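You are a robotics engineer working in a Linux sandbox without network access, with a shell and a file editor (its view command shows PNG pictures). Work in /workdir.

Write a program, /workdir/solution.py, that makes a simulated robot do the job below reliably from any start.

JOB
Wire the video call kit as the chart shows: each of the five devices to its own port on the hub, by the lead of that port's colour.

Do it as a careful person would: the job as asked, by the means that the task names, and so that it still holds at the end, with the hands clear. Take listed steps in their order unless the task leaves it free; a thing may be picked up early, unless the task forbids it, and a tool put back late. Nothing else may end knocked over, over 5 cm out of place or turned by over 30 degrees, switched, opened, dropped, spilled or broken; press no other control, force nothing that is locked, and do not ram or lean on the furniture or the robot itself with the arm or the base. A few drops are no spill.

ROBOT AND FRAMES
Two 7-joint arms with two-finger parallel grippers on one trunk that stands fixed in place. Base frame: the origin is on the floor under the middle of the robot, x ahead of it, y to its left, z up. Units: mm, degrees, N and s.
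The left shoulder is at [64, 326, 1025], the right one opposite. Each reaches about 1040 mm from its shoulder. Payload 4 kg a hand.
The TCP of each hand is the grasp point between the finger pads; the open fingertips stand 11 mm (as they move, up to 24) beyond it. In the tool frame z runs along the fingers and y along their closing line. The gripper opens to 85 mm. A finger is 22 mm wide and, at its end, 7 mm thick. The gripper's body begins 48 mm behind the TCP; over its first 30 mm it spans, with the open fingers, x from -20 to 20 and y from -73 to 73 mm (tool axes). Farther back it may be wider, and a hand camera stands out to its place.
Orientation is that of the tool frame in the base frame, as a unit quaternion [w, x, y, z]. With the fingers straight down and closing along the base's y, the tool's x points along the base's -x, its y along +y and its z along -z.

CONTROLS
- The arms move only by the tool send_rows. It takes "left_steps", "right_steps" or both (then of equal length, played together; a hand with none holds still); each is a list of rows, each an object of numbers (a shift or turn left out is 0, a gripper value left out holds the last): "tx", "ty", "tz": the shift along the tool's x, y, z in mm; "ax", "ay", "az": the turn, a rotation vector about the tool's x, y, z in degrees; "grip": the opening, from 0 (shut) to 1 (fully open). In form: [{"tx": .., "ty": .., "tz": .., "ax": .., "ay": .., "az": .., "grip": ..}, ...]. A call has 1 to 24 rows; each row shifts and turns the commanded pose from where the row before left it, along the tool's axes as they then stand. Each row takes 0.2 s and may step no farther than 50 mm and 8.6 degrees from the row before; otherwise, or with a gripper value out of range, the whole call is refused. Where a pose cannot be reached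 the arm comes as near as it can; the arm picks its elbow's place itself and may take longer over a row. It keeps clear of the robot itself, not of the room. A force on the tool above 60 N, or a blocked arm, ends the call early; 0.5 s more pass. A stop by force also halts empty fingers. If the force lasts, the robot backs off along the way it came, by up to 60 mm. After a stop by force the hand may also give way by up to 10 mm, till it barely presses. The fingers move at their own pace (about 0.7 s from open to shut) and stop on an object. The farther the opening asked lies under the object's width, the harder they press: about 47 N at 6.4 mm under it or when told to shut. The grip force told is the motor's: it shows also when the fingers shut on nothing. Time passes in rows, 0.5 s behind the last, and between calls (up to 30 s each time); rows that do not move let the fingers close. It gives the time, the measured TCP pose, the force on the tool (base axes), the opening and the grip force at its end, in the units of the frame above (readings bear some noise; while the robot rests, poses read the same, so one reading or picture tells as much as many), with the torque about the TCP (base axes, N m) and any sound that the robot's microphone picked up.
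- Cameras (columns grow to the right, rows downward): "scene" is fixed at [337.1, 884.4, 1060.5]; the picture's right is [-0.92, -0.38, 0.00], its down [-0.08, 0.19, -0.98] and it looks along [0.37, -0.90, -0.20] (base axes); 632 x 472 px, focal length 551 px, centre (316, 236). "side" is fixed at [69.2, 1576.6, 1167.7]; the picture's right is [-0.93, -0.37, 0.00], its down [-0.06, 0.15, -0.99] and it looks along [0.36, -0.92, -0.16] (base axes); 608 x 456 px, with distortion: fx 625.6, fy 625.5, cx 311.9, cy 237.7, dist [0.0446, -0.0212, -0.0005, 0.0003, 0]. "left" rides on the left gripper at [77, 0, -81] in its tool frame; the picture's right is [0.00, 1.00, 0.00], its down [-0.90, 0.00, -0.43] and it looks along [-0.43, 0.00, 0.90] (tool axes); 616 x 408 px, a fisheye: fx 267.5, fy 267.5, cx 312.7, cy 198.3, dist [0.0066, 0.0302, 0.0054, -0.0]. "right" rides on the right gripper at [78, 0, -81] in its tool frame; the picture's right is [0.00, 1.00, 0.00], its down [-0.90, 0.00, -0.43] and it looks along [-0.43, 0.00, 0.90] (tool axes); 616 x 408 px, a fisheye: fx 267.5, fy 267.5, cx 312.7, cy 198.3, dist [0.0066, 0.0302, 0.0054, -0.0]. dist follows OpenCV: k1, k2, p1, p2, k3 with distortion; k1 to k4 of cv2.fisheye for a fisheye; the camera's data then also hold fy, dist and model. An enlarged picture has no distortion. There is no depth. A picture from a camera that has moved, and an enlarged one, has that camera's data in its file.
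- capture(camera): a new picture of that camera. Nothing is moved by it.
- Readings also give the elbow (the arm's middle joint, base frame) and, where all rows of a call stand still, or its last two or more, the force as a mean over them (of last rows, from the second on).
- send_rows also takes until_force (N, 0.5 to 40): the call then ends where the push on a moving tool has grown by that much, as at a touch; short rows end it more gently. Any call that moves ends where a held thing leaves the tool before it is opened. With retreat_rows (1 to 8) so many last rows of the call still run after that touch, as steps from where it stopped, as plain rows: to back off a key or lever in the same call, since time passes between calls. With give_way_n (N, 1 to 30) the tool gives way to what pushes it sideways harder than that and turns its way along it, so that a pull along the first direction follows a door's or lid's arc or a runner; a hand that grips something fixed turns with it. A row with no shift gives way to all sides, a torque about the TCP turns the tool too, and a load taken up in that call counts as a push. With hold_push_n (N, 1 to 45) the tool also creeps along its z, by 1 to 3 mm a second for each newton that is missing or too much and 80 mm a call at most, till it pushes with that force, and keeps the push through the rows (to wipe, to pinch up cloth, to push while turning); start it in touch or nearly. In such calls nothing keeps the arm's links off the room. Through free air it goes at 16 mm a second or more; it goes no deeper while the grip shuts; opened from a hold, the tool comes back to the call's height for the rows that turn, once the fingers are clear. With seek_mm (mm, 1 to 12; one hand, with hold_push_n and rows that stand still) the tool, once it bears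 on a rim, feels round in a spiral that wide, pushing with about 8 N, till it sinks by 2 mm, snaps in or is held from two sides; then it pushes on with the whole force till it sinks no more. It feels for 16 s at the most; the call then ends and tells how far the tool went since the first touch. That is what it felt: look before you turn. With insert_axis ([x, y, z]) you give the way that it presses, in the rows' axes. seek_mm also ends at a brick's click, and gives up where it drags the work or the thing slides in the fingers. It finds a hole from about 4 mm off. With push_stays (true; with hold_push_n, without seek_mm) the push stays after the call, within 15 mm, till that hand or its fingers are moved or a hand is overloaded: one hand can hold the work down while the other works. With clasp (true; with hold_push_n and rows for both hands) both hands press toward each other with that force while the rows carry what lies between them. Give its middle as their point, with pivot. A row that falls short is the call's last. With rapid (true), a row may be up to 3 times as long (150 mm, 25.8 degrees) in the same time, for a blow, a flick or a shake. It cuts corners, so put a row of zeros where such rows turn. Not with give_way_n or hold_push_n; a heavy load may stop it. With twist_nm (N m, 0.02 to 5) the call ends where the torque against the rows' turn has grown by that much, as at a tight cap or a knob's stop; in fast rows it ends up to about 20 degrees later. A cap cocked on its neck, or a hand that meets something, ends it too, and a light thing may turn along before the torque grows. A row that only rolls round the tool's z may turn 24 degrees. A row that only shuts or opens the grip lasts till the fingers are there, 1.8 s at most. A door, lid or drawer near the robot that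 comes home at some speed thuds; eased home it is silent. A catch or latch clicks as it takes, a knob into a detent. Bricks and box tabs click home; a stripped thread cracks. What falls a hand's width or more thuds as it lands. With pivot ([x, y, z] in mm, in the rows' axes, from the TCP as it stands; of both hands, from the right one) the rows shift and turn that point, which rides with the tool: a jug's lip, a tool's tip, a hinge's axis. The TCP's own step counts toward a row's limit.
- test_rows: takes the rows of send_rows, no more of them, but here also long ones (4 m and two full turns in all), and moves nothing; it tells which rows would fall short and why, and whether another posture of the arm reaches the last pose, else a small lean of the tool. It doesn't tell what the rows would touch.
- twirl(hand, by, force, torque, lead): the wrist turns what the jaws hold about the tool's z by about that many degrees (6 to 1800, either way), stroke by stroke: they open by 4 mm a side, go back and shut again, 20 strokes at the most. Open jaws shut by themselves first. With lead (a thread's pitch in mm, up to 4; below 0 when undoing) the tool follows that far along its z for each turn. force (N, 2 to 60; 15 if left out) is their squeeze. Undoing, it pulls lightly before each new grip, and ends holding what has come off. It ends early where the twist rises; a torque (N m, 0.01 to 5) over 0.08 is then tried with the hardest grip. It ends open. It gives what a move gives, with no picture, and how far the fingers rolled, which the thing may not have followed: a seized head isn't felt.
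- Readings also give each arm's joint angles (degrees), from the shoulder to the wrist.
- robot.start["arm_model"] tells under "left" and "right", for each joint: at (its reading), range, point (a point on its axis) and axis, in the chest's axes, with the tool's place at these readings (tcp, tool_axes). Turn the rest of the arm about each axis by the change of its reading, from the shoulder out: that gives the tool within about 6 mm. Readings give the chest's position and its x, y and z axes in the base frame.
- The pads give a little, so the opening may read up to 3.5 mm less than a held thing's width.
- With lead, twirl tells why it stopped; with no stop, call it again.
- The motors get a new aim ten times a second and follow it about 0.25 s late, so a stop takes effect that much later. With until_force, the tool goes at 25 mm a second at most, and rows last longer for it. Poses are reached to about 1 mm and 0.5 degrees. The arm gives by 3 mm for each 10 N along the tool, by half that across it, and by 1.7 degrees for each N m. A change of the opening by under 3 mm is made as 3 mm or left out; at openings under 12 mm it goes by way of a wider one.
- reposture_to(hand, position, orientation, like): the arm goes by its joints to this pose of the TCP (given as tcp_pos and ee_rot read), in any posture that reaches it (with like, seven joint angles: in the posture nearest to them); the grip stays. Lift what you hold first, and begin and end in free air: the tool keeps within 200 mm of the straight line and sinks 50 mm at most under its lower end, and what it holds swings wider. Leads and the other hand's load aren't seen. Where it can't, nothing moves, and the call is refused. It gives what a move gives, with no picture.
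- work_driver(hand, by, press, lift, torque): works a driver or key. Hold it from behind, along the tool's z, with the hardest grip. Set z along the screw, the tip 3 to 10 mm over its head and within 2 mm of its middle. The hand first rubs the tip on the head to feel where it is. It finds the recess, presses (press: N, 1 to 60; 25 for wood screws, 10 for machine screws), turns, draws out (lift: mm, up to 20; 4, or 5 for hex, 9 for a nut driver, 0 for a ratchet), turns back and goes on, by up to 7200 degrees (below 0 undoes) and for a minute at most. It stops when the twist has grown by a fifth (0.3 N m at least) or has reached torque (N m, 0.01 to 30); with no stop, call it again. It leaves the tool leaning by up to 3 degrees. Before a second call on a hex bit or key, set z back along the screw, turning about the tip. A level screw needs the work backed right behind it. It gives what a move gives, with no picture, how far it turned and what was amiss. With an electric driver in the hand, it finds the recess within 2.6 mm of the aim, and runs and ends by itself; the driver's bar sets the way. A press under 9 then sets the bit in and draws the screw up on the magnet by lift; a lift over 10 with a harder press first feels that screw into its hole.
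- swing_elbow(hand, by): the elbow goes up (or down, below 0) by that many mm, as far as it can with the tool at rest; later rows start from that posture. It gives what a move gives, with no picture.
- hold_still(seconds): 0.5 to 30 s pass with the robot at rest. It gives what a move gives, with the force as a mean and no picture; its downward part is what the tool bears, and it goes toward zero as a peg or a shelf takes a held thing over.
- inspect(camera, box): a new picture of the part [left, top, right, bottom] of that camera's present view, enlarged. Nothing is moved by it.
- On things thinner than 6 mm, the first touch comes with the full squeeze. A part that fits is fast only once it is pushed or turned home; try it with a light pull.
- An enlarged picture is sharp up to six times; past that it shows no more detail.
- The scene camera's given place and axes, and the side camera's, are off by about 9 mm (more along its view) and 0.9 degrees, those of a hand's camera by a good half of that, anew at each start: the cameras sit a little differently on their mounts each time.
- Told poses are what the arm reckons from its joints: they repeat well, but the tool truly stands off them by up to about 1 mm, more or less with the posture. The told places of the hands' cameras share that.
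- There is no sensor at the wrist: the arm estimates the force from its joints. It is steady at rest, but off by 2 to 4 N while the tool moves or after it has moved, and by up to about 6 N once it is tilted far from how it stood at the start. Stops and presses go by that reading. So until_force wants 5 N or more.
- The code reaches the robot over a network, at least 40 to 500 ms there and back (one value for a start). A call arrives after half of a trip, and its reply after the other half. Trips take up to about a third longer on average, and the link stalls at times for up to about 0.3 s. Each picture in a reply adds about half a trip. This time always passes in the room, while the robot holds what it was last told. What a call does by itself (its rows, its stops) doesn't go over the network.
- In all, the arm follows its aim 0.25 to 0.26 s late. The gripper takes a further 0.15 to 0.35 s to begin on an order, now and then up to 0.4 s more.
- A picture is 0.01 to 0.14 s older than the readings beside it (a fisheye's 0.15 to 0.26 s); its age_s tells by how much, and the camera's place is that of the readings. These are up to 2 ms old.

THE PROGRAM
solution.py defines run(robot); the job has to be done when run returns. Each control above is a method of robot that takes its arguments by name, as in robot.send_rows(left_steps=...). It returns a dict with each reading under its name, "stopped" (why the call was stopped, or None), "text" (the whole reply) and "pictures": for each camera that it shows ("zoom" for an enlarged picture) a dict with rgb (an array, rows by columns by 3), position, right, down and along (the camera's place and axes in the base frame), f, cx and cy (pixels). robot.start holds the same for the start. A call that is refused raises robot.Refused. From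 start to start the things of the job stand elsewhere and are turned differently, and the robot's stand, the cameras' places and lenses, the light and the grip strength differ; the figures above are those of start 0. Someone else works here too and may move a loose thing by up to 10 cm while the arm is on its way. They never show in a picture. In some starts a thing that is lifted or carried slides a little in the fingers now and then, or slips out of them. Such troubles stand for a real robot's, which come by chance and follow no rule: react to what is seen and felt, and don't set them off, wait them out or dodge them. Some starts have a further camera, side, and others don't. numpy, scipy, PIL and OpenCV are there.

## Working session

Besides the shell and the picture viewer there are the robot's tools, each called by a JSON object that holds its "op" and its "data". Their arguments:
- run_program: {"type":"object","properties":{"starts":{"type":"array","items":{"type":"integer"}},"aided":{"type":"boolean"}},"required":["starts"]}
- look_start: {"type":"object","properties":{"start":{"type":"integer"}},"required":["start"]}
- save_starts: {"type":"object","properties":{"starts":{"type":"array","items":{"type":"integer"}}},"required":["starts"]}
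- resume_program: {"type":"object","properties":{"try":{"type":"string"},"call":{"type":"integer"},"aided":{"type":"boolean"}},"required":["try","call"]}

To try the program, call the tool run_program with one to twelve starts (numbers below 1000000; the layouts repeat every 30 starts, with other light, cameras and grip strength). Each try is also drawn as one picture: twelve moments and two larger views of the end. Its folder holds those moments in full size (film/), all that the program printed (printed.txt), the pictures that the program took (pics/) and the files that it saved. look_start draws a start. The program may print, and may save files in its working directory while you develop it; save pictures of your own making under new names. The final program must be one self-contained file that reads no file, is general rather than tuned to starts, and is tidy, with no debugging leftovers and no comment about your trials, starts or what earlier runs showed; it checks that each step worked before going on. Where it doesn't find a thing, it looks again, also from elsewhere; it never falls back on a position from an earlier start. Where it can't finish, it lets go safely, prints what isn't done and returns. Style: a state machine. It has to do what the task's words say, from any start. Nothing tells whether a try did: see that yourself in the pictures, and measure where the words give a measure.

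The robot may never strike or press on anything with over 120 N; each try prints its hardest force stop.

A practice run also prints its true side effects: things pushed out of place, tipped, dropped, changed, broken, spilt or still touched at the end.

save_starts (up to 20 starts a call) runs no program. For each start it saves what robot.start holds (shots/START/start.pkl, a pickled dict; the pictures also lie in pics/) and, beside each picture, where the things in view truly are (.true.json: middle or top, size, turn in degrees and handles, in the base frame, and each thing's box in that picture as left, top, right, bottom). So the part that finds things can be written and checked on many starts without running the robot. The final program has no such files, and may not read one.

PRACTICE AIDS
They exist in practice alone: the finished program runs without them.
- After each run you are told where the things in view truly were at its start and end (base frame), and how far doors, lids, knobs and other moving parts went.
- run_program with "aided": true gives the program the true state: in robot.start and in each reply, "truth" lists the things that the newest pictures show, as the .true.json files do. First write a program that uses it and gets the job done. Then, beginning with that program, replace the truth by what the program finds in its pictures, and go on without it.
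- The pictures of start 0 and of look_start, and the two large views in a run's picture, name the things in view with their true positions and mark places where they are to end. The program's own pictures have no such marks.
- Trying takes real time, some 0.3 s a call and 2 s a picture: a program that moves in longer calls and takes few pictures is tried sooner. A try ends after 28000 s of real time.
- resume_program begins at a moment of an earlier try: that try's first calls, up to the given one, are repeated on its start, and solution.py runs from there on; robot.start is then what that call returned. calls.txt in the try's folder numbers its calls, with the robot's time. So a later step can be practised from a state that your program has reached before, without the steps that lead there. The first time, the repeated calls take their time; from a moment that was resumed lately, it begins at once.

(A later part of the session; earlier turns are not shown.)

```bash
cd /workdir && cat src/p2_kit.py && cat src/dev.py && cat build.py edit.py mv.py st2.py
```

```text
# ---------------------------------------------------------------- finding the ports

Sighting = namedtuple("Sighting", "arm colour middle view corners")
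CORNERS = np.array([[0, 1, 1], [0, -1, 1], [0, -1, -1], [0, 1, -1]]) * [0, *FRAME / 2]
PAD_CORNER = np.array([11.0, 1.7, 7.6])   # in the tool frame, y from the open pad's face


def upright_patch(middle, half_width, half_height, pitch):
    """Points of an upright plane across the robot's view, as rows and columns of a picture."""
    rows, columns = (np.arange(-int(h / pitch), int(h / pitch) + 1) * pitch
                     for h in (half_height, half_width))
    return middle - rows[:, None, None] * Z - columns[None, :, None] * Y


def name_colour(rgb):
    red, green, blue = rgb / max(rgb.max(), 1)
    if min(red, green, blue) > 0.62:
        return "white"
    if min(red, green) > 0.62:
        return "yellow"
    return COLOURS[int(np.argmax(rgb))]


def frame_corners(view, middle):
    """The corners of the frame near this point, from lines through its edges; None if ragged."""
    pitch = 0.15
    light = view.sample(view.rgb, upright_patch(middle, *(FRAME / 2 + 5), pitch)).max(2) ** 2.2
    light = cv2.GaussianBlur(light, (0, 0), 1.5)
    lines = []
    for axis, sign in product((0, 1), (-1, 1)):
        image = light.T if axis else light
        along, across = ((np.arange(n) - (n - 1) / 2) * pitch for n in image.shape)
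        rows = np.abs(along) < FRAME[1 - axis] / 2 - 4
        band = np.abs(across - sign * FRAME[axis] / 2) < 3
        slope = -sign * np.gradient(image, axis=1)[rows][:, band]
        weight = np.maximum(slope - 0.4 * slope.max(1, keepdims=True), 1e-9)
        edge = weight @ across[band] / weight.sum(1)
        good = np.abs(edge - np.median(edge)) < 0.45
        if good.mean() < 0.7:
            return None
        lines.append(np.polyfit(along[rows][good], edge[good], 1))
    corners = []
    for (a, b), (c, d) in ((lines[i], lines[j]) for i, j in ((0, 2), (1, 2), (1, 3), (0, 3))):
        right = (a * d + b) / (1 - a * c)
        corners.append(middle - right * Y - (c * right + d) * Z)
    return np.array(corners)


def find_frames(arm, told, middle):
    """Port frames near the upright plane through this point: bright rings on a dark housing."""
    pitch = 0.5
    view = told.corrected(arm.mount_error)
    points = upright_patch(middle, 280, 80, pitch)
    image = view.sample(view.rgb, points)
    offset = np.abs(upright_patch(np.zeros(3), *(FRAME / 2 + 3), pitch)[..., 1:])
    inside = (offset < FRAME / 2).all(-1)
    ring = inside & (offset > [9.5, 7]).any(-1)
    template = np.where(ring, 1, np.where(inside & (offset > 2.5).any(-1), 0.5, 0))
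    light = np.sqrt(image.max(2).astype(np.float32))
    score = cv2.matchTemplate(light, template.astype(np.float32), cv2.TM_CCOEFF_NORMED)
    peaks = (score > 0.66) & (score == cv2.dilate(score, np.ones((41, 41))))
    height, width = template.shape
    found = []
    for row, column in np.argwhere(peaks):
        centre = points[row + height // 2, column + width // 2]
        corners = frame_corners(view, centre)
        if corners is None or not view.sees(corners, 4).all():
            continue
        size = np.ptp(corners[:, 1:], axis=0) / FRAME
        if np.abs(size - 1).max() < 0.2 and abs(size[0] - size[1]) < 0.12:
            colour = name_colour(np.median(image[row:row + height, column:column + width][ring], 0))
            place = view.position + (corners.mean(0) - view.position) / size.mean()
            found.append(Sighting(arm, colour, place, told, view.project(corners)))
    return found


def find_pads(arm, pose, opening, told):
    """The inner front corners of the open fingers' light side faces, as (tool point, pixel)."""
    pitch = 0.1
    position, axes = pose
    view = told.corrected(arm.mount_error)
    steps = np.arange(-5, 5, pitch)
    marks = []
    for sign in (-1, 1):
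        corner = PAD_CORNER * [1, sign, 1] + sign * opening / 2 * Y

        def profile(start, along, across):
            points = start + steps[:, None, None] * along + across[None]
            values = view.sample(view.rgb, position + points @ axes.T).mean(1).astype(np.float32)
            return np.gradient(cv2.GaussianBlur(values ** 2.2, (1, 0), 0, sigmaY=2) ** (1 / 2.2), axis=0)

        def peak(slope):
            best = steps[np.argmax(slope * np.exp(-0.5 * (steps / 3) ** 2))]
            weight = np.maximum(slope * (np.abs(steps - best) < 1.2), 0) ** 2
            return weight @ steps / (weight.sum() + 1e-9)

        inner = peak(profile(corner, sign * Y, np.outer(np.arange(-24, -6, 0.5), Z)).mean(1))
        found = corner + sign * inner * Y
        front = peak(np.linalg.norm(profile(found, Z, np.outer(sign * np.arange(1.2, 4, 0.1), Y)), axis=1))
        marks.append((corner, view.project(position + axes @ (found + front * Z))))
        log("pad", arm.name[0], "%.2f %.2f" % (inner, front))  #DEV
    return [(arm, told, position + axes @ corner, pixel) for corner, pixel in marks]


def find_hole(view, port):
    """The middle of the port's dark opening, on the plane of its face; None if it doesn't show."""
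    pitch, width = 0.1, SHAPES[port.colour].nose_width
    points = upright_patch(port.place, width / 2 + 5, 9, pitch)
    light = cv2.GaussianBlur(view.sample(view.rgb, points).max(2).astype(np.float32), (0, 0), 1.5)
    offset = np.abs(points - port.place)
    core = (offset[..., 1] < 2.5) & (offset[..., 2] < 2.5)
    dark, bright = np.percentile(light[core], 10), np.percentile(light[offset[..., 1] < 4], 75)
    _, labels, boxes, middles = cv2.connectedComponentsWithStats(
        (light < 0.6 * dark + 0.4 * bright).astype(np.uint8))
    for label in set(labels[core]) - {0}:
        left, top, across, high, _ = boxes[label]
        enclosed = min(left, top) > 0 and left + across < light.shape[1] and top + high < light.shape[0]
        if enclosed and abs(across * pitch - width) < 2 and high * pitch > 2.5:
            return points[0, 0] - pitch * (middles[label][0] * Y + middles[label][1] * Z)
    return None


class Port:
    def __init__(self, colour, place):
        self.colour, self.place = colour, place
        self.plug, self.wired = None, False    # the plug seen in it, and whether that snapped home


class Kit:
    """The row of ports. Fitting it to what was seen also finds the cameras' mounting errors."""

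    def __init__(self, arms, sightings, pads=()):
        firsts, pictures = [], {}
        for seen in sightings:
            alike = [first.colour == seen.colour and abs(first.middle[1] - seen.middle[1]) < 45
                     for first in firsts]
            if not any(alike):
                firsts.append(seen)
            pictures.setdefault((seen.arm, seen.view), []).append(([*alike, True].index(True), seen.corners))

        def row(values):
            axes = turn(values[12] * Z)
            return axes, values[13] * X + values[14] * Z + np.outer(values[15:], axes[:, 1])

        def misfit(values):
            errors = dict(zip(arms, values[:12].reshape(2, 6)))
            axes, places = row(values)
            parts = [values[:12] / np.tile([5, 5, 5, 0.6, 0.6, 0.6], 2), values[12:13] / 5]
            for (arm, told), frames in pictures.items():
                numbers, pixels = zip(*frames)
                corners = places[list(numbers), None] + CORNERS @ axes.T
                scale = np.linalg.norm(corners - told.position, axis=2, keepdims=True) / told.focal
                gaps = (told.corrected(errors[arm]).project(corners) - pixels) * scale
                common = gaps.mean((0, 1))
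                parts += [common / 0.5, (gaps - common).ravel() / 0.4]
            for arm, told, point, pixel in pads:
                scale = np.linalg.norm(point - told.position) / told.focal
                parts.append((told.corrected(errors[arm]).project(point) - pixel) * scale / 0.15)
            return np.concatenate(parts)

        middles = np.array([first.middle for first in firsts])
        guess = np.r_[arms[0].mount_error, arms[1].mount_error, 0, np.median(middles, 0)[::2], middles[:, 1]]
        fit = least_squares(misfit, guess, loss="soft_l1", f_scale=1.5, max_nfev=40)
        for arm, error in zip(arms, fit.x[:12].reshape(2, 6)):
            arm.mount_error = error
        self.axes, places = row(fit.x)
        self.ports = sorted((Port(first.colour, place) for first, place in zip(firsts, places)),
                            key=lambda port: port.place[1])
        self.inward = self.axes[:, 0]
        self.table = fit.x[14] - PORT_HEIGHT
        log("kit", len(sightings), np.round(fit.x[:15], 2).tolist(), "rms %.2f" % np.std(fit.fun[13:]), [(p.colour[0], round(p.place[1], 1)) for p in self.ports])  #DEV

    @property
    def complete(self):
        return all(len(self.pair(colour)) == 2 for colour in COLOURS)

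    def pair(self, colour):
        return [port for port in self.ports if port.colour == colour]

    def mate(self, port):
        return next(other for other in self.pair(port.colour) if other is not port)

    def cord(self, colour):
        """About how long this lead's cord is."""
        first, second = self.pair(colour)
        return second.place[1] - first.place[1] + SLACK

    def spot(self, gap, y, height=0.0):
        """The point so far in front of the faces and so high over the table."""
        first = self.ports[0].place
        return np.array([*(first + (y - first[1]) * self.axes[:, 1] - gap * self.inward)[:2], self.table + height])

    def gap(self, points):
        return (self.ports[0].place - points) @ self.inward

    def seat(self, port):
        """A plug that is home in this port."""
        return Plug(SHAPES[port.colour], port.place - BODY / 2 * self.inward, self.axes)
import time as _time, pickle as _pickle
np.set_printoptions(precision=1, suppress=True, linewidth=220)
_T0 = _time.time(); _DATA = []; _TAG = ['']; _N = [0]
def log(*a):
    with open('log.txt', 'a') as f: print('%5.0f' % (_time.time() - _T0), *a, file=f)
def log_arm(tag, arm):
    _N[0] += 1
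    p, R = arm.pose
    log('  .', tag, arm.name[0], p, 'err', p - arm.aim[0], '%.1f' % np.linalg.norm(turn_between(R, arm.aim[1])), 'F', arm.force, 'w', arm.opening, 't', arm.readings['time'], 'J', arm.joints.round().astype(int), arm.readings['stopped'] or '', [l for l in arm.readings['text'].splitlines() if l.startswith('heard')] or '')
def keep(arm, reply):
    pic = {k: v for k, v in reply['pictures']['zoom'].items() if k != 'rgb'}
    d = dict(hand=arm.name, pic=pic, tag=_TAG[0], truth=reply.get('truth'), pose=arm.pose, error=arm.mount_error.copy(), opening=arm.opening, n=len(_DATA))
    log('  pic', len(_DATA), _TAG[0], arm.name[0])
    _DATA.append(0)
    dump('pic', d)
def dump(kind, d):
    with open('data.pkl', 'ab') as f: _pickle.dump((kind, d), f)
def tag(t): _TAG[0] = t
import sys,re
args=sys.argv[1:]
final='--final' in args; args=[a for a in args if a!='--final']
out='solution.py'
if '-o' in args: i=args.index('-o'); out=args[i+1]; args=args[:i]+args[i+2:]
import glob
parts=sorted(glob.glob('/workdir/src/p*.py'))
t=''.join(open(p).read() for p in parts)
if final:
    t=''.join(l for l in t.splitlines(True) if '#DEV' not in l)
    t=t.replace('except self.robot.Refused as refusal:','except self.robot.Refused:')
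else:
    t+=''.join(open('/workdir/src/'+a+'.py').read() for a in ['dev']+args)
open('/workdir/'+out,'w').write(t); compile(t,out,'exec'); print(out,len(t.splitlines()),'lines')
def sub(f,*pairs):
    p='/workdir/src/'+f+'.py'; t=open(p).read()
    for a,b in zip(pairs[::2],pairs[1::2]):
        assert t.count(a)==1,(t.count(a),a)
        t=t.replace(a,b)
    open(p,'w').write(t)
def between(f,a,b,new):
    p='/workdir/src/'+f+'.py'; t=open(p).read(); i=t.index(a); j=t.index(b,i) if b else len(t)
    open(p,'w').write(t[:i]+new+t[j:])
import sys,re
def moves(run):
    out=[];cur=None;lastk=None
    for l in open(f'/workdir/runs/{run}/log.txt'):
        w=l.replace('np.float64','').split()
        if len(w)<2: continue
        t,k=int(w[0]),w[1]
        if k=='.' and cur is not None:
            for snd in('pop','thud'):
                if snd in l: cur.append(snd.upper())
        if k in('.','pic'): continue
        pass
        if k=='kit': kit=' '.join(w[2:20])
        if k=='plan' and lastk!='plan':
            s=' '.join(w[2:]); s=re.sub(r'array|\.(?=[\],) ])|flat |round |cost.*|[(),]','',s); s=re.sub(r'\[ ','[',s); s=re.sub(r'\[+','[',s); s=re.sub(r'\]+',']',s).replace('[] ','').replace('-> None','').replace('grip ','g')
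            cur=[str(t),s]; out.append(cur)
        elif cur is not None:
            if k=='close':
                m=re.search(r'\[\s*(\S+)\s+(\S+)\s+(\S+?)\s*\] yaw (\S+) pitch (\S+)',l); cur.append('c(z%.0f p%.0f%s)'%(float(m[3])-740,float(m[5]),' side' if 'on side' in l else ''))
            elif k=='cord': cur.append('cord'+(w[-1].strip(']') or w[-2]))
            elif k=='barred': cur.append('BARRED'+w[2][:4])
            elif k=='width': cur.append('w'+w[2])
            elif k=='gauge': cur.append('g%.0f'%float(w[4])) if abs(float(w[4]))>3 else 0
            elif k=='ENTER': cur.append('e%.0f'%float(w[5])); base=cur[-1]
            elif k=='PRESS': cur[-1]=base+'/%.0f@%.0f'%(float(w[5]),-float(re.findall(r'\[\s*(\S+)',l)[-1]))
            elif k=='SEAT': cur.append('SEAT' if w[3]!='None' else 'NOSEAT')
            elif k in('LOST','STOPPED','SEAT','lay','UNWIRED','SHORT'): cur.append(k)
        lastk=k
    return kit,out
for run in [a for a in sys.argv[1:] if a[0]!='-']:
    kit,out=moves(run); print('#####',run,end=' ')
    for o in out:
        s=' '.join(o); s=re.sub(r' c\(z([3-9]|1[01]) p-?[0-5]\)| g[0-9]\.[0-9](?= )|wire ','',s); s=re.sub(' +',' ',s)
        if '-a' not in sys.argv and re.fullmatch(r'\d+ [lr] [a-z]+ \[[^]]*\] -> -?\d+( \[[^]]*\])?( g[0-9.]+)?( c\([^)]*\))? w[0-9.]+( g-?\d)? e-?\d+/\S+ SEAT',s): w=s.split(); print(w[0]+w[2][0],end=' ')
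        else: print('\n ',s,end=' | ')
    print()
from devlib import *
from collections import Counter
S=lib()
for run,t in [('023_start388',218),('023_start395',224),('023_start397',246)]:
    for tt,sc,arms in replay(S,run):
        if tt<t-20: continue
        sc=sc(); P=S.Planner(sc,arms).plans(Counter())
        for p in P[:1]:
            g=p.grip; above=g.position-110*g.axes[:,2]; across=g.axes[:,1]*-np.sign(g.axes[:,1]@sc.kit.inward); aside=above+45*S.Z+110*across
            print(run,t,showplan(p),p.flipped,'yaw %.0f'%p.plug.yaw)
            for q in (g.position,above,aside,aside+100*S.Z): print('   ',q,round(p.arm.spare_reach(q,g.axes)),p.arm.posture(q,g.axes,p.flipped),p.arm.posture(q,g.axes,not p.flipped))
        break
```

```bash
cd /workdir && cat src/p3_vision.py && cat devlib.py show.py scene.py && ls runs
```

```text
# ---------------------------------------------------------------- seeing the leads

# Each lead's log(red / green) and log(blue / green), less those of the table top.
HUES = {"red": (0.70, 0.24), "green": (-0.94, -0.18), "blue": (-0.67, 0.86),
        "yellow": (-0.03, -0.92), "white": (-0.19, 0.28)}
GREY = np.array([-0.2, 0.33])


def ramp(values, low, high):
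    return np.clip((values - low) / (high - low), 0, 1)


def paint(view, bare):
    """Give the view a map for each lead colour, and one of the table, from the table's colour."""
    shade = np.log(cv2.GaussianBlur(view.rgb.astype(np.float32), (0, 0), 0.9) + 10) - bare
    hue, light = shade[..., ::2] - shade[..., 1:2], shade.mean(2)
    view.maps = {"table": ramp(np.linalg.norm(hue, axis=2), 0.2, 0.12)}
    for colour, (u, v) in HUES.items():
        length = np.hypot(u, v)
        along = hue @ np.float32([u, v]) / length
        off = np.abs(hue @ np.float32([-v, u])) / length
        if colour == "white":
            share = (ramp(along, 0.06, 0.27) * ramp(along, 0.62, 0.5) * ramp(off, 0.18, 0.1)
                     * ramp(light, -0.45, -0.1))
        else:
            share = (ramp(along, max(GREY @ (u, v) / length, 0.08), 0.75 * length)
                     * ramp(off - 0.15 * along, 0.16, 0.06))
        view.maps[colour] = share.astype(np.float32)
    return view


def table_colour(view, points):
    """The table top's log colour at these of its points; None if too few of them show it."""
    points = points[view.sees(points, 2)]
    if len(points) < 40:
        return None
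    shade = np.log(view.sample(view.rgb, points[None])[0].astype(np.float32) + 10)
    middle = np.median(shade, 0)
    alike = np.ptp(shade - middle, axis=1) < 0.12
    return np.median(shade[alike], 0) if alike.mean() > 0.55 else None


def covered(views, points, colours=COLOURS):
    """Which of the points lie on a lead of these colours in every view that sees them."""
    seen = np.array([view.sees(points) for view in views])
    found = np.zeros(len(points), bool)
    for colour in colours:
        on = np.array([view.sample(view.maps[colour], points[None])[0] > 0.45 for view in views])
        found |= (on | ~seen).all(0)
    return found & seen.any(0)


def lying(colour):
    """The shapes in which this lead's plug may lie: as it should, or on its narrow side."""
    shape = SHAPES[colour]
    on_side = shape._replace(kind="on side", width=shape.height, height=shape.width)
    return [shape] if shape.kind == "round" else [shape, on_side]


@lru_cache(None)
def hulls(shape):
    """Points on the body and on the strain relief, in the plug's frame."""
    edge = 0.8 if shape.kind == "round" else 1.8
    ring = np.array([[0, np.cos(a), np.sin(a)] for a in np.arange(0.01, 2 * np.pi, np.pi / 12)])
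    normals = np.concatenate([ring * np.cos(a) + X * np.sin(a) for a in (-1.3, -0.7, -0.1, 0.1, 0.7, 1.3)])
    core = np.sign(normals)
    if shape.kind == "round":
        core[:, 1:] = unit(normals[:, 1:])
    body = core * (np.array([BODY, shape.width, shape.height]) / 2 - edge) + edge * normals
    relief = np.concatenate([3.95 * ring - BODY / 2 * X, 2.85 * ring - (BODY / 2 + RELIEF) * X])
    return body, relief


class Plug:
    """A plug's pose, and how well the pictures bear it out (0 to 1)."""

    def __init__(self, shape, position, axes, score=0.0):
        self.shape, self.colour = shape, shape.colour
        self.position, self.axes, self.score = position, axes, score

    def at(self, points):
        return self.position + np.asarray(points, float) @ self.axes.T

    @property
    def tip(self):
        return self.at((BODY / 2 + self.shape.nose) * X)

    @property
    def nose(self):
        """The corners of the nose, whose bare metal can look like the white or the blue lead."""
        half = self.shape.nose_width / 2
        across = ([-2.5, 2.5], [-half, half]) if self.shape.kind == "on side" else ([-half, half], [-2.5, 2.5])
        return self.at(grid([BODY / 2, BODY / 2 + self.shape.nose], *across))

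    @property
    def yaw(self):
        return heading(self.axes[:, 0])

    @property
    def pitch(self):
        return np.degrees(np.arcsin(self.axes[2, 0]))

    def nudged(self, step):
        return Plug(self.shape, self.at(step[:3]), self.axes @ turn(step[3:]))

    def carried(self, position, axes):
        """This plug, given in a tool's frame, in the base frame."""
        return Plug(self.shape, position + axes @ self.position, axes @ self.axes, self.score)

    def held(self, position, axes):
        """This plug in the frame of a tool at this pose."""
        return self.carried(-axes.T @ position, axes.T)

    def outline(self, view):
        """Points of the plug's frame along its outline in the view, and the outward normals."""
        scale = view.focal / ((self.position - view.position) @ view.axes[:, 2])
        parts = []
        for hull in hulls(self.shape):
            pixels = view.project(self.at(hull)).astype(np.float32)
            order = cv2.convexHull(pixels, returnPoints=False)[:, 0]
            order = np.r_[order, order[0]]
            edges = np.diff(pixels[order], axis=0)
            length = np.r_[0, np.cumsum(np.linalg.norm(edges, axis=1))]
            where = np.arange(0, length[-1], scale)
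            points = np.stack([np.interp(where, length, c) for c in hull[order].T], 1)
            normals = unit(edges[np.searchsorted(length, where, "right") - 1][:, ::-1] * [1, -1])
            parts.append((points, normals, pixels[order]))
        (body, body_normals, body_hull), (relief, relief_normals, relief_hull) = parts
        cord = view.silhouette(self.at(grid([-BODY / 2, -BODY / 2 - 2 * RELIEF], [-0.1, 0.1], [0])))

        def clear(points, *silhouettes):
            return ~np.any([view.within(s, self.at(points), 0.8 * scale)
                            for s in (*silhouettes, *view.blind)], 0)

        metal = [view.silhouette(self.nose)] if self.colour in ("white", "blue") else []
        keep_body = clear(body, relief_hull, cord, *metal)
        keep_relief = clear(relief, body_hull) & (relief[:, 0] > 0.5 - BODY / 2 - RELIEF)
        return (np.r_[body[keep_body], relief[keep_relief]],
                np.r_[body_normals[keep_body], relief_normals[keep_relief]], scale)

    def edges(self, view, reach):
        """For each outline point: how far out the picture's edge lies, and how strong it is."""
        points, normals, scale = self.outline(view)
        inside = view.sees(self.at(points), 3)
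        points, normals = points[inside], normals[inside]
        if not len(points):
            return points, normals, np.zeros(0), np.zeros(0)
        width = max(3, int(6 / scale))
        steps = np.arange(-int(reach * 4) - width, int(reach * 4) + width + 1) / 4
        pixels = view.project(self.at(points))[:, None] + scale * steps[:, None] * normals[:, None]
        profile = cv2.remap(view.maps[self.colour], (pixels - 0.5).astype(np.float32), None,
                            cv2.INTER_LINEAR, borderMode=cv2.BORDER_REPLICATE)
        drop = np.maximum(profile[:, :-2 * width] - profile[:, 2 * width:], 1e-6)
        steps = steps[width:-width]
        best = steps[np.argmax(drop * np.exp(-0.5 * (steps / reach) ** 2), 1)]
        weight = drop * (np.abs(steps - best[:, None]) <= width / 2)
        weight = np.maximum(weight - 0.5 * weight.max(1, keepdims=True), 0)
        return points, normals / scale, weight @ steps / weight.sum(1), drop.max(1)

    def fit(self, views, spread, reaches=(5, 4, 3, 2, 1.5), pivot=(0, 0, 0)):
        """The pose that matches the outline best, given this pose as a prior.

        The spread is that of the pivot's place and of the turns about it, in the plug's axes.
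        """
        def drift(other):
            return np.r_[(other.at(pivot) - self.at(pivot)) @ self.axes, turn_between(self.axes, other.axes)] / spread

        plug = self
        for reach in reaches:
            near = [plug.nudged(step) for step in np.eye(6) * 0.1]
            rows, gaps = [np.array([drift(other) - drift(plug) for other in near]).T * 10], [-drift(plug)]
            for view in views:
                points, normals, gap, strength = plug.edges(view, reach)
                pixels = view.project(plug.at(points))
                slopes = np.stack([((view.project(other.at(points)) - pixels) * normals).sum(1)
                                   for other in near], 1) * 10
                weight = ramp(strength, 0.15, 0.6) / np.hypot(1, 2.5 * gap / reach) / (0.4 * reach + 0.4)
                rows.append(slopes * weight[:, None])
                gaps.append(gap * weight)
            plug = plug.nudged(np.linalg.lstsq(np.concatenate(rows), np.concatenate(gaps), rcond=None)[0])
        plug.scores = [plug.match(view) for view in views]
        plug.score = float(np.mean(plug.scores))
        return plug

    def tail(self, views):
        """How much more of its colour lies behind the body than ahead of it."""
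        points = grid(np.arange(19, 31), [-1, 0, 1], [0])
        shares = [view.sample(view.maps[self.colour], self.at([-points, points])).mean(1) for view in views]
        return float(np.mean(shares, 0) @ [1, -1])

    def match(self, view):
        _, _, gap, strength = self.edges(view, 1.5)
        return float(np.mean(ramp(strength, 0.2, 0.5) * ramp(np.abs(gap), 1.3, 0.6))) if len(gap) > 12 else 0.0


class Chart:
    """A view laid flat on a level plane, a millimetre to the pixel; rows run along x."""

    def __init__(self, view, low, high, height):
        self.view, self.low, self.height = view, np.floor(low), height
        axes = [np.arange(a, b) for a, b in zip(self.low, high)]
        self.points = grid(*axes, [height]).reshape(len(axes[0]), -1, 3)

    def share(self, name):
        return self.view.sample(self.view.maps[name], self.points)


def plug_guesses(view, shape, place):
    """Level poses for a plug that lies about this place, the likeliest first."""
    half = shape.width / 2
    inner = np.r_[grid(np.arange(-13, 14, 3.2), [2 - half, 0, half - 2], [0]), grid(np.arange(-17, -34, -1.5), [0], [0])]
    outer = np.r_[grid(np.arange(-22, 14, 3.2), [-half - 4, half + 4], [0]), grid([20, 22, 24, 26], [-3, 0, 3], [0]),
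                  grid([-22, -25], [-6, 6], [0])]
    poses = [Plug(shape, place + turn(yaw * Z)[:, 0] * slide, turn(yaw * Z))
             for yaw in range(0, 360, 10) for slide in (-8, -4, 0, 4, 8)]
    values = view.sample(view.maps[shape.colour], np.array([pose.at(np.r_[inner, outer]) for pose in poses]))
    merit = values[:, :len(inner)].mean(1) - values[:, len(inner):].mean(1)
    best = poses[np.argmax(merit)]
    opposite = np.array([pose.axes[:, 0] @ best.axes[:, 0] < 0 for pose in poses])
    return best, poses[np.argmax(np.where(opposite, merit, -9))]


def likelihood(plug):
    return plug.score - 0.08 * (plug.shape.kind == "on side")


def find_plugs(views, colour, low, high, table, hidden=()):
    """Loose plugs of this colour on the table between two corners, apart from the hidden ones."""
    height = table + SHAPES[colour].height / 2
    disc = cv2.getStructuringElement(cv2.MORPH_ELLIPSE, (9, 9))
    plugs = []
    for view in views:
        chart = Chart(view, low, high, height)
        share = view.maps[colour].copy()
        for plug in hidden:
            hull = cv2.convexHull(view.project(plug.at(1.2 * hulls(plug.shape)[0])).astype(np.int32))
            cv2.fillConvexPoly(share, hull, 0)
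        thick = cv2.erode((view.sample(share, chart.points) > 0.5).astype(np.uint8), disc, borderValue=0)
        count, _, sizes, middles = cv2.connectedComponentsWithStats(thick)
        for size, (column, row) in zip(sizes[1:, cv2.CC_STAT_AREA], middles[1:]):
            place = chart.points[int(row), int(column)]
            if size < 12 or any(np.linalg.norm(place - p.position) < 12 for p in plugs):
                continue
            seeing = [v for v in views if v.sees(place, 25)]
            if not seeing:
                continue
            fits = []
            for shape in lying(colour):
                if not any(fit.score > 0.85 for fit in fits):
                    both = [guess.fit(seeing, (10, 10, 2.5, 8, 6, 20))
                            for guess in plug_guesses(view, shape, place)]
                    fits.append(max(both, key=lambda p: p.score + 0.5 * p.tail(seeing)))
            plugs += [fit for fit in fits if fit.score > 0.5]
    best = []
    for plug in sorted(plugs, key=likelihood, reverse=True):
        if all(np.linalg.norm(plug.position - other.position) > 13 for other in best):
            best.append(plug)
    return best


def plug_in(kit, port, views):
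    """The plug that these views show in this port, home or not; None if there is none."""
    seat, fits = kit.seat(port), []
    for view, out in product(views, (0, 7)):
        view = view.placed(view.position, view.axes)
        view.blind = [view.silhouette(port.place + CORNERS @ kit.axes.T)]
        fits.append(seat.nudged(-out * np.eye(6)[0]).fit([view], (3, 1.5, 0.5, 0.3, 0.2, 0.3), (3, 2, 1.5)))
    best = max(fits, key=lambda plug: plug.score)
    return best if best.score > 0.45 else None


def cord_at(views, colour, place, heights=(0,)):
    """The single straight piece of this cord about here, at these heights over the place, as a Plug."""
    points = grid(np.arange(-14, 15), np.arange(-14, 15), heights)
    points = place + points[np.linalg.norm(points[:, :2], axis=1) < 14]
    points = points[covered(views, points, [colour])]
    if len(points) < 45:
        return None
    _, spread, directions = np.linalg.svd((points - points.mean(0))[:, :2] / np.sqrt(len(points)), False)
    if spread[0] < 6 or spread[1] > 2:
        return None
    return Plug(Shape(colour, "cord", CORD, CORD, 0, 0), points.mean(0), turn(heading(directions[0]) * Z))


def cord_over(views, colour, place):
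    """The piece of this cord nearest to a place on the table, though it may be raised off it."""
    points = place + grid(np.arange(-24, 25, 2), np.arange(-24, 25, 2), np.arange(0, 46, 2))
    points = points[covered(views, points, [colour])]
    if not len(points):
        return None
    nearest = points[np.argmin(np.linalg.norm((points - place) * [1, 1, 0.4], axis=1))]
    piece = cord_at(views, colour, nearest, np.arange(-16, 27, 2))
    if piece and piece.position[2] < place[2] + 4:
        return cord_at(views, colour, np.array([*piece.position[:2], place[2]])) or piece
    return piece
import pickle, numpy as np, cv2, importlib, sys, subprocess, os
from PIL import Image, ImageDraw
from montage import montage
np.set_printoptions(precision=1,suppress=True,linewidth=220)
def load(run):
    out=[]
    with open(f'/workdir/runs/{run}/data.pkl','rb') as f:
        while True:
            try: out.append(pickle.load(f))
            except EOFError: break
    import glob
    files=sorted(glob.glob(f'/workdir/runs/{run}/pics/*zoom*.png'),key=lambda f:int(os.path.basename(f).split('_')[0]))
    for d,f in zip([d for k,d in out if k=='pic'],files):
        d['file']=f
        if 'rgb' not in d['pic']: d['pic']=Lazy(d['pic'],f)
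    return out
class Lazy(dict):
    def __init__(s,d,f): super().__init__(d); s.f=f
    def __missing__(s,k):
        if k!='rgb': raise KeyError(k)
        return np.array(Image.open(s.f).convert('RGB'))
    def get(s,k,d=None): return s[k] if k=='rgb' else super().get(k,d)
def lib():
    import glob,types
    t=''.join(open(p).read() for p in sorted(glob.glob('/workdir/src/p*.py')))
    t+='\ndef log(*a): pass\ndef log_arm(*a): pass\ndef keep(*a): pass\ndef dump(*a): pass\ndef tag(*a): pass\n'
    open('/workdir/tmp/offl.py','w').write(t); sys.path.insert(0,'/workdir/tmp'); import offl; return offl
def pics(D,tag=None): return [d for k,d in D if k=='pic' and (tag is None or d['tag'].startswith(tag))]
def draw(S,view,plugs,half=None,size=300):
    im=Image.fromarray(view.rgb); 
    if half:
        c=view.project(plugs[0].position); sc=view.focal/((plugs[0].position-view.position)@view.axes[:,2]); r=half*sc
        box=(c[0]-r,c[1]-r,c[0]+r,c[1]+r); im=im.transform((size,size),Image.EXTENT,box,Image.BILINEAR); f=lambda p:(p-c+r)*size/2/r
    else: f=lambda p:p
    dr=ImageDraw.Draw(im)
    for p in plugs:
        for q in f(view.project(p.at(p.outline(view)[0]))): dr.point(q.tolist(),fill='cyan' if p.colour in('red','yellow') else 'magenta')
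        q=f(view.project(p.tip)); dr.ellipse([q[0]-2,q[1]-2,q[0]+2,q[1]+2],outline='cyan')
    return im
def painted(S,d,bare=None):
    v=S.View(d['pic']).corrected(d['error'])
    b=S.table_colour(v,S.grid(np.arange(490,690,7),np.arange(-500,700,7),[740]))
    return S.paint(v,b if b is not None else bare)
def pictimes(run):
    out={}
    for l in open(f'/workdir/runs/{run}/log.txt'):
        w=l.split()
        if len(w)>2 and w[1]=='pic': out[int(w[2])]=int(w[0])
    return out
def pics_at(run,times,D=None):
    D=D or load(run); T=pictimes(run); P=[d for d in pics(D) if 'file' in d]
    return [min(P,key=lambda d:abs(T[d['n']]-t)) for t in times]
def walk(S,run):
    """yield (kind, data, last picture, painted view maker, time)"""
    D=load(run); T=pictimes(run); bare={}; last=None
    for k,d in D:
        if k=='pic':
            last=d
            if d['tag']=='SURVEY' and d['hand'] not in bare:
                v=S.View(d['pic']).corrected(d['error']); b=S.table_colour(v,S.grid(np.arange(490,690,7),np.arange(-500,700,7),[740]))
                if b is not None: bare[d['hand']]=b
        yield k,d,last,(lambda p=last: S.paint(S.View(p['pic']).corrected(p['error']),bare[p['hand']])),(T[last['n']] if last else 0)
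def replay(S,run):
    """yield (time, Scene, arms) for each survey of a run"""
    st=pickle.load(open('/workdir/shots/0/start.pkl','rb')); arms=[S.Arm(None,n,st) for n in ('left','right')]
    kit=object.__new__(S.Kit); V=[]
    for k,d,last,view,t in walk(S,run):
        if k=='kit':
            kit.ports=[S.Port(c,p) for c,p in d['ports']]; kit.axes=d['axes']; kit.inward=kit.axes[:,0]; kit.table=kit.ports[0].place[2]-41.8
        if k=='pic' and d['tag']=='SURVEY': V.append(view)
        if k=='scene':
            for p,w in zip(kit.ports,d["wired"]): p.wired=w; p.plug=kit.seat(p) if w else None
            P=[S.Plug(S.SHAPES[c] if isinstance(c,str) else S.Shape(*c),p,a,s) for c,p,a,s in d['plugs']]
            yield t,(lambda V=V,P=P: S.Scene(kit,[v() for v in V],P)),arms
            V=[]
def showplan(p): return ' '.join(map(str,(p.kind,p.arm.name[0],p.plug.colour,p.plug.shape.kind,p.plug.position[:2].round(),'->',p.port and round(p.port.place[1]),[np.round(a[:2]) if np.ndim(a) else round(a) for a in p.route.args if isinstance(a,(np.ndarray,int,float))],'grip %.1f cost %.1f'%(p.grip.cost,p.cost)))).replace('array','')
# show.py cols scale run:t1,t2 run:t..
from devlib import *
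ims=[];lab=[]
for a in sys.argv[3:]:
    run,ts=a.split(':'); ts=[int(t) for t in ts.split(',')]
    for d,t in zip(pics_at(run,ts),ts):
        ims.append(Image.open(d['file']).convert('RGB').rotate(180)); lab.append('%s %d %s'%(run,t,d['tag']))
montage(ims,'/workdir/tmp/m.png',int(sys.argv[1]),float(sys.argv[2]),lab)
# scene.py RUN t1,t2 : top-down mosaic of the survey before each time
from devlib import *
S=lib()
ims=[];lab=[]
for a in sys.argv[1:]:
    run,ts=a.split(':'); ts=[int(t) for t in ts.split(',')]
    prev=None; R=[]
    for t,sc,arms in replay(S,run): R.append((t,sc))
    for T in ts:
        t,sc=[r for r in R if r[0]<=T][-1]; sc=sc()
        xs=np.arange(760,420,-1.); ys=np.arange(720,-520,-1.)
        P=S.grid(xs,ys,[744]).reshape(len(xs),len(ys),3)
        best=np.full(P.shape[:2],1e9); im=np.zeros(P.shape,np.uint8)
        for v in sc.views:
            d=np.linalg.norm(P-v.position,axis=2)+1e9*~v.sees(P,2)
            m=d<best; im[m]=v.sample(v.rgb,P)[m]; best=np.minimum(best,d)
        im=Image.fromarray(im); dr=ImageDraw.Draw(im)
        for y in range(-500,701,100): dr.text((720-y,328),str(y),fill='cyan')
        for p in sc.plugs:
            u,v=720-p.position[1],760-p.position[0]; dr.ellipse([u-3,v-3,u+3,v+3],outline='magenta')
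        ims.append(im); lab.append('%s %d'%(run,t))
montage(ims,'/workdir/tmp/m.png',1,1,lab)
003_start0
004_start0
005_start0
006_start0
006_start6
007_start0
008_start0
009_start0
010_start1
011_start0
011_start1
011_start2
011_start3
012_start127
012_start158
012_start189
012_start220
012_start251
012_start282
012_start313
012_start34
012_start65
012_start96
013_start0
014_start0
015_start220
015_start251
015_start65
015_start96
016_start330
016_start332
016_start334
016_start335
016_start336
016_start337
016_start338
016_start339
016_start340
016_start341
016_start342
016_start343
017_start335
017_start336
017_start341
017_start343
018_start332
018_start335
018_start336
018_start342
019_start374
019_start375
019_start376
019_start377
019_start378
019_start379
019_start380
019_start381
019_start382
019_start383
019_start384
019_start385
020_start0
021_start0
022_start385
023_start386
023_start387
023_start388
023_start389
023_start392
023_start394
023_start395
023_start397
023_start398
023_start399
023_start401
023_start402
024_start0
025_start394
026_start420
026_start421
026_start422
026_start423
026_start424
026_start425
026_start427
026_start428
026_start429
026_start432
026_start441
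026_start443
```

```bash
cd /workdir && ./py mv.py -a 026_start422 026_start424 && ./py mv.py 026_start421 026_start432 026_start429
```

```text
##### 026_start422 
  140 r green [615 103] -> -90 w16.0 e4/13@13 SEAT | 
  241 l green [566 78] -> 110 w16.0 e8/14@8 SEAT | 
  350 r white [620 -81] -> -336 [600 24] g16.7 BARRED41.6 | 
  364 pull r white cord [636 -135] [560 -110] [-0 1] 56] cordNone | 
  407 r white [621 -81] -> -336 [600 24] g22.8 BARRED130. | 
  425 l blue [638 302] -> 450 [580 165] w17.5 e2/8@10 SEAT | 
  617 l blue [554 220] -> 154 w17.2 e2/10@15 SEAT | 
  723 r white [621 -81] -> -336 [620 24] g10.5 w0.0 | 
  775 r yellow [587 -185] -> 198 [620 283] w16.0 e4/14@27 SEAT | 
  973 l yellow [571 289] -> 318 c(z10 p-11) w16.0 e2/13@10 SEAT | 
  1084 l red [582 465] -> 22 [580 -213] w11.5 e9/20@-2 SEAT | 
  1312 r red [566 -152] -> -209 c(z2 p3) w12.0 g5 e5/17@28 SEAT | 
  1430 pull r white cord [648 -150] [580 -251] [-0 1] 79] cord742.4 BARREDNone | 
  1445 pull r white cord [649 -241] [580 -241] [-0 1] 169] cord742.4 BARREDNone | 
  1474 pull r white cord [648 -153] [580 -253] [-0 1] 82] cord742.4 BARREDNone | 
  1483 pull r white cord [648 -241] [580 -241] [-0 1] 168] cord742.4 BARREDNone | 
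  1489 r white [632 -73] -> 66 [580 -344] g55.3 BARREDNone | 
  1527 pull r white cord [650 -174] [580 -249] [-0 1] 103] cord742.4 BARREDNone | 
  1542 r white [632 -73] -> -336 [560 99] g42.2 BARREDNone | 
##### 026_start424 
  142 l blue [641 460] -> 204 [580 489] w16.8 e3/9@8 SEAT | 
  345 l blue [544 429] -> 499 w17.1 e3/8@10 SEAT | 
  466 l green [528 115] -> 159 w16.0 e4/14@13 SEAT | 
  581 r green [656 107] -> -41 w16.0 e4/15@17 SEAT | 
  684 l red [523 391] -> 71 w12.0 e6/14@21 SEAT | 
  812 pull l red cord [556 290] [560 90] [0 1] 82] cord742.5 w3.1 | 
  928 r red [553 81] -> -158 c(z12 p-2) w11.5 g-5 e9/14@9 SEAT | 
  1044 move r yellow [582 -99] [580 76] 90 0] w16.0 | 
  1185 l yellow [580 72] -> 367 [560 232] g14.2 c(z10 p-1 side) | 
  1200 pull l yellow cord [535 -2] [560 198] [0 1] 87] cord742.5 w2.8 | 
  1332 move r yellow on side [533 99] [560 249] 30 52] c(z12 p-1 side) w14.0 | 
  1435 r white [598 -29] -> -286 [580 74] g12.8 w0.0 | 
  1511 l yellow [546 252] -> 367 [580 207] c(z11 p-7 side) | 
  1523 pull r white cord [545 -18] [580 -93] [-0 -1] 64] cord742.5 w2.8 | 
  1634 l yellow [516 193] -> 367 [580 207] c(z11 p9 side) | 
  1645 r white [595 -27] -> -286 [580 74] w20.7 THUD e4/10@18 SEAT | 
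  1875 replug r white [689 -285] -> -286 [580 74] w21.3 POP SHORT STOPPED lay | 
  2116 r white [579 -96] -> -286 w20.7 e1/10@19 SEAT | 
  2243 l white [566 25] -> 116 c(z14 p-28) w21.3 e3/10@21 SEAT | 
##### 026_start421 140w 369w 501g 609g 726b 
  907 move l blue on side [550 485] [600 510] 90 -52] c(z10 p-1 side) w11.2 | 966b 
  1069 l red [531 371] -> 72 g14.7 w12.0 STOPPED lay | 1201r 
  1321 r red [646 135] -> -159 g45.6 BARRED82.0 | 
  1331 pull l red cord [517 12] [560 -13] [-0 -1] 178] cord742.6 w2.9 | 
  1456 pull l red cord [498 125] [560 -25] [-0 -1] 193] g10.3 cordNone | 
  1495 replug l red [690 72] -> 72 [560 -13] w12.0 POP e8/14@21 SEAT | 1681r 
  1779 l yellow [544 -104] -> 367 [620 282] g22.9 BARREDno | 
  1779 pull r yellow cord [545 -157] [559 -207] [0 1] 53] cord742.6 w2.9 | 
  1873 move r yellow [529 -209] [559 -159] 90 0] w16.0 | 
  1953 l yellow [559 -160] -> 248 [580 458] g16.7 BARREDno | 
  1954 pull r yellow cord [558 -217] [579 -292] [0 1] 57] cord742.6 w2.9 | 
  2040 move r yellow [561 -277] [559 -177] 90 0] c(z10 p-6) w16.0 | 
  2122 l yellow [563 -181] -> 248 [580 458] BARREDno | 
  2122 pull r yellow cord [550 -235] [579 -310] [0 1] 57] cord742.6 w2.9 | 
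  2210 move r yellow [583 -318] [559 -218] 90 0] c(z10 p-7) w16.0 | 
  2295 l yellow [566 -222] -> 248 [580 458] g21.1 BARREDno | 
  2296 move r yellow [565 -159] [560 41] 90 0] w16.0 | 2398y 2554y 
##### 026_start432 152g 284g 
  397 r white [610 104] -> 166 [560 -269] g12.4 w20.7 STOPPED lay | 551y 742y 
  841 l red [648 563] -> 122 [560 -213] w10.9 LOST | 
  899 pull r white cord [583 -5] [580 -30] [-0 1] 91] cord742.6 w2.7 | 997w 1271w 
  1391 l red [652 565] -> 122 [600 -63] w10.9 THUD LOST | 
  1459 l red [658 580] -> 122 [600 -63] w11.6 SHORT STOPPED lay | 1663b 
  1870 pull l blue cord [510 418] [580 543] [-0 1] 48] cord752.3 w2.0 | 1965b 2063r 2182r 
##### 026_start429 145w 400w 506r 733r 
  842 l blue [642 318] -> 104 [580 389] w17.7 THUD LOST | 893g 1007g 1106b 1302b 1420y 1610y 
```

```bash
cd /workdir && ./py scene.py 026_start422:330 026_start424:330 026_start421:330 026_start432:330 && nproc
```

```text
2
```

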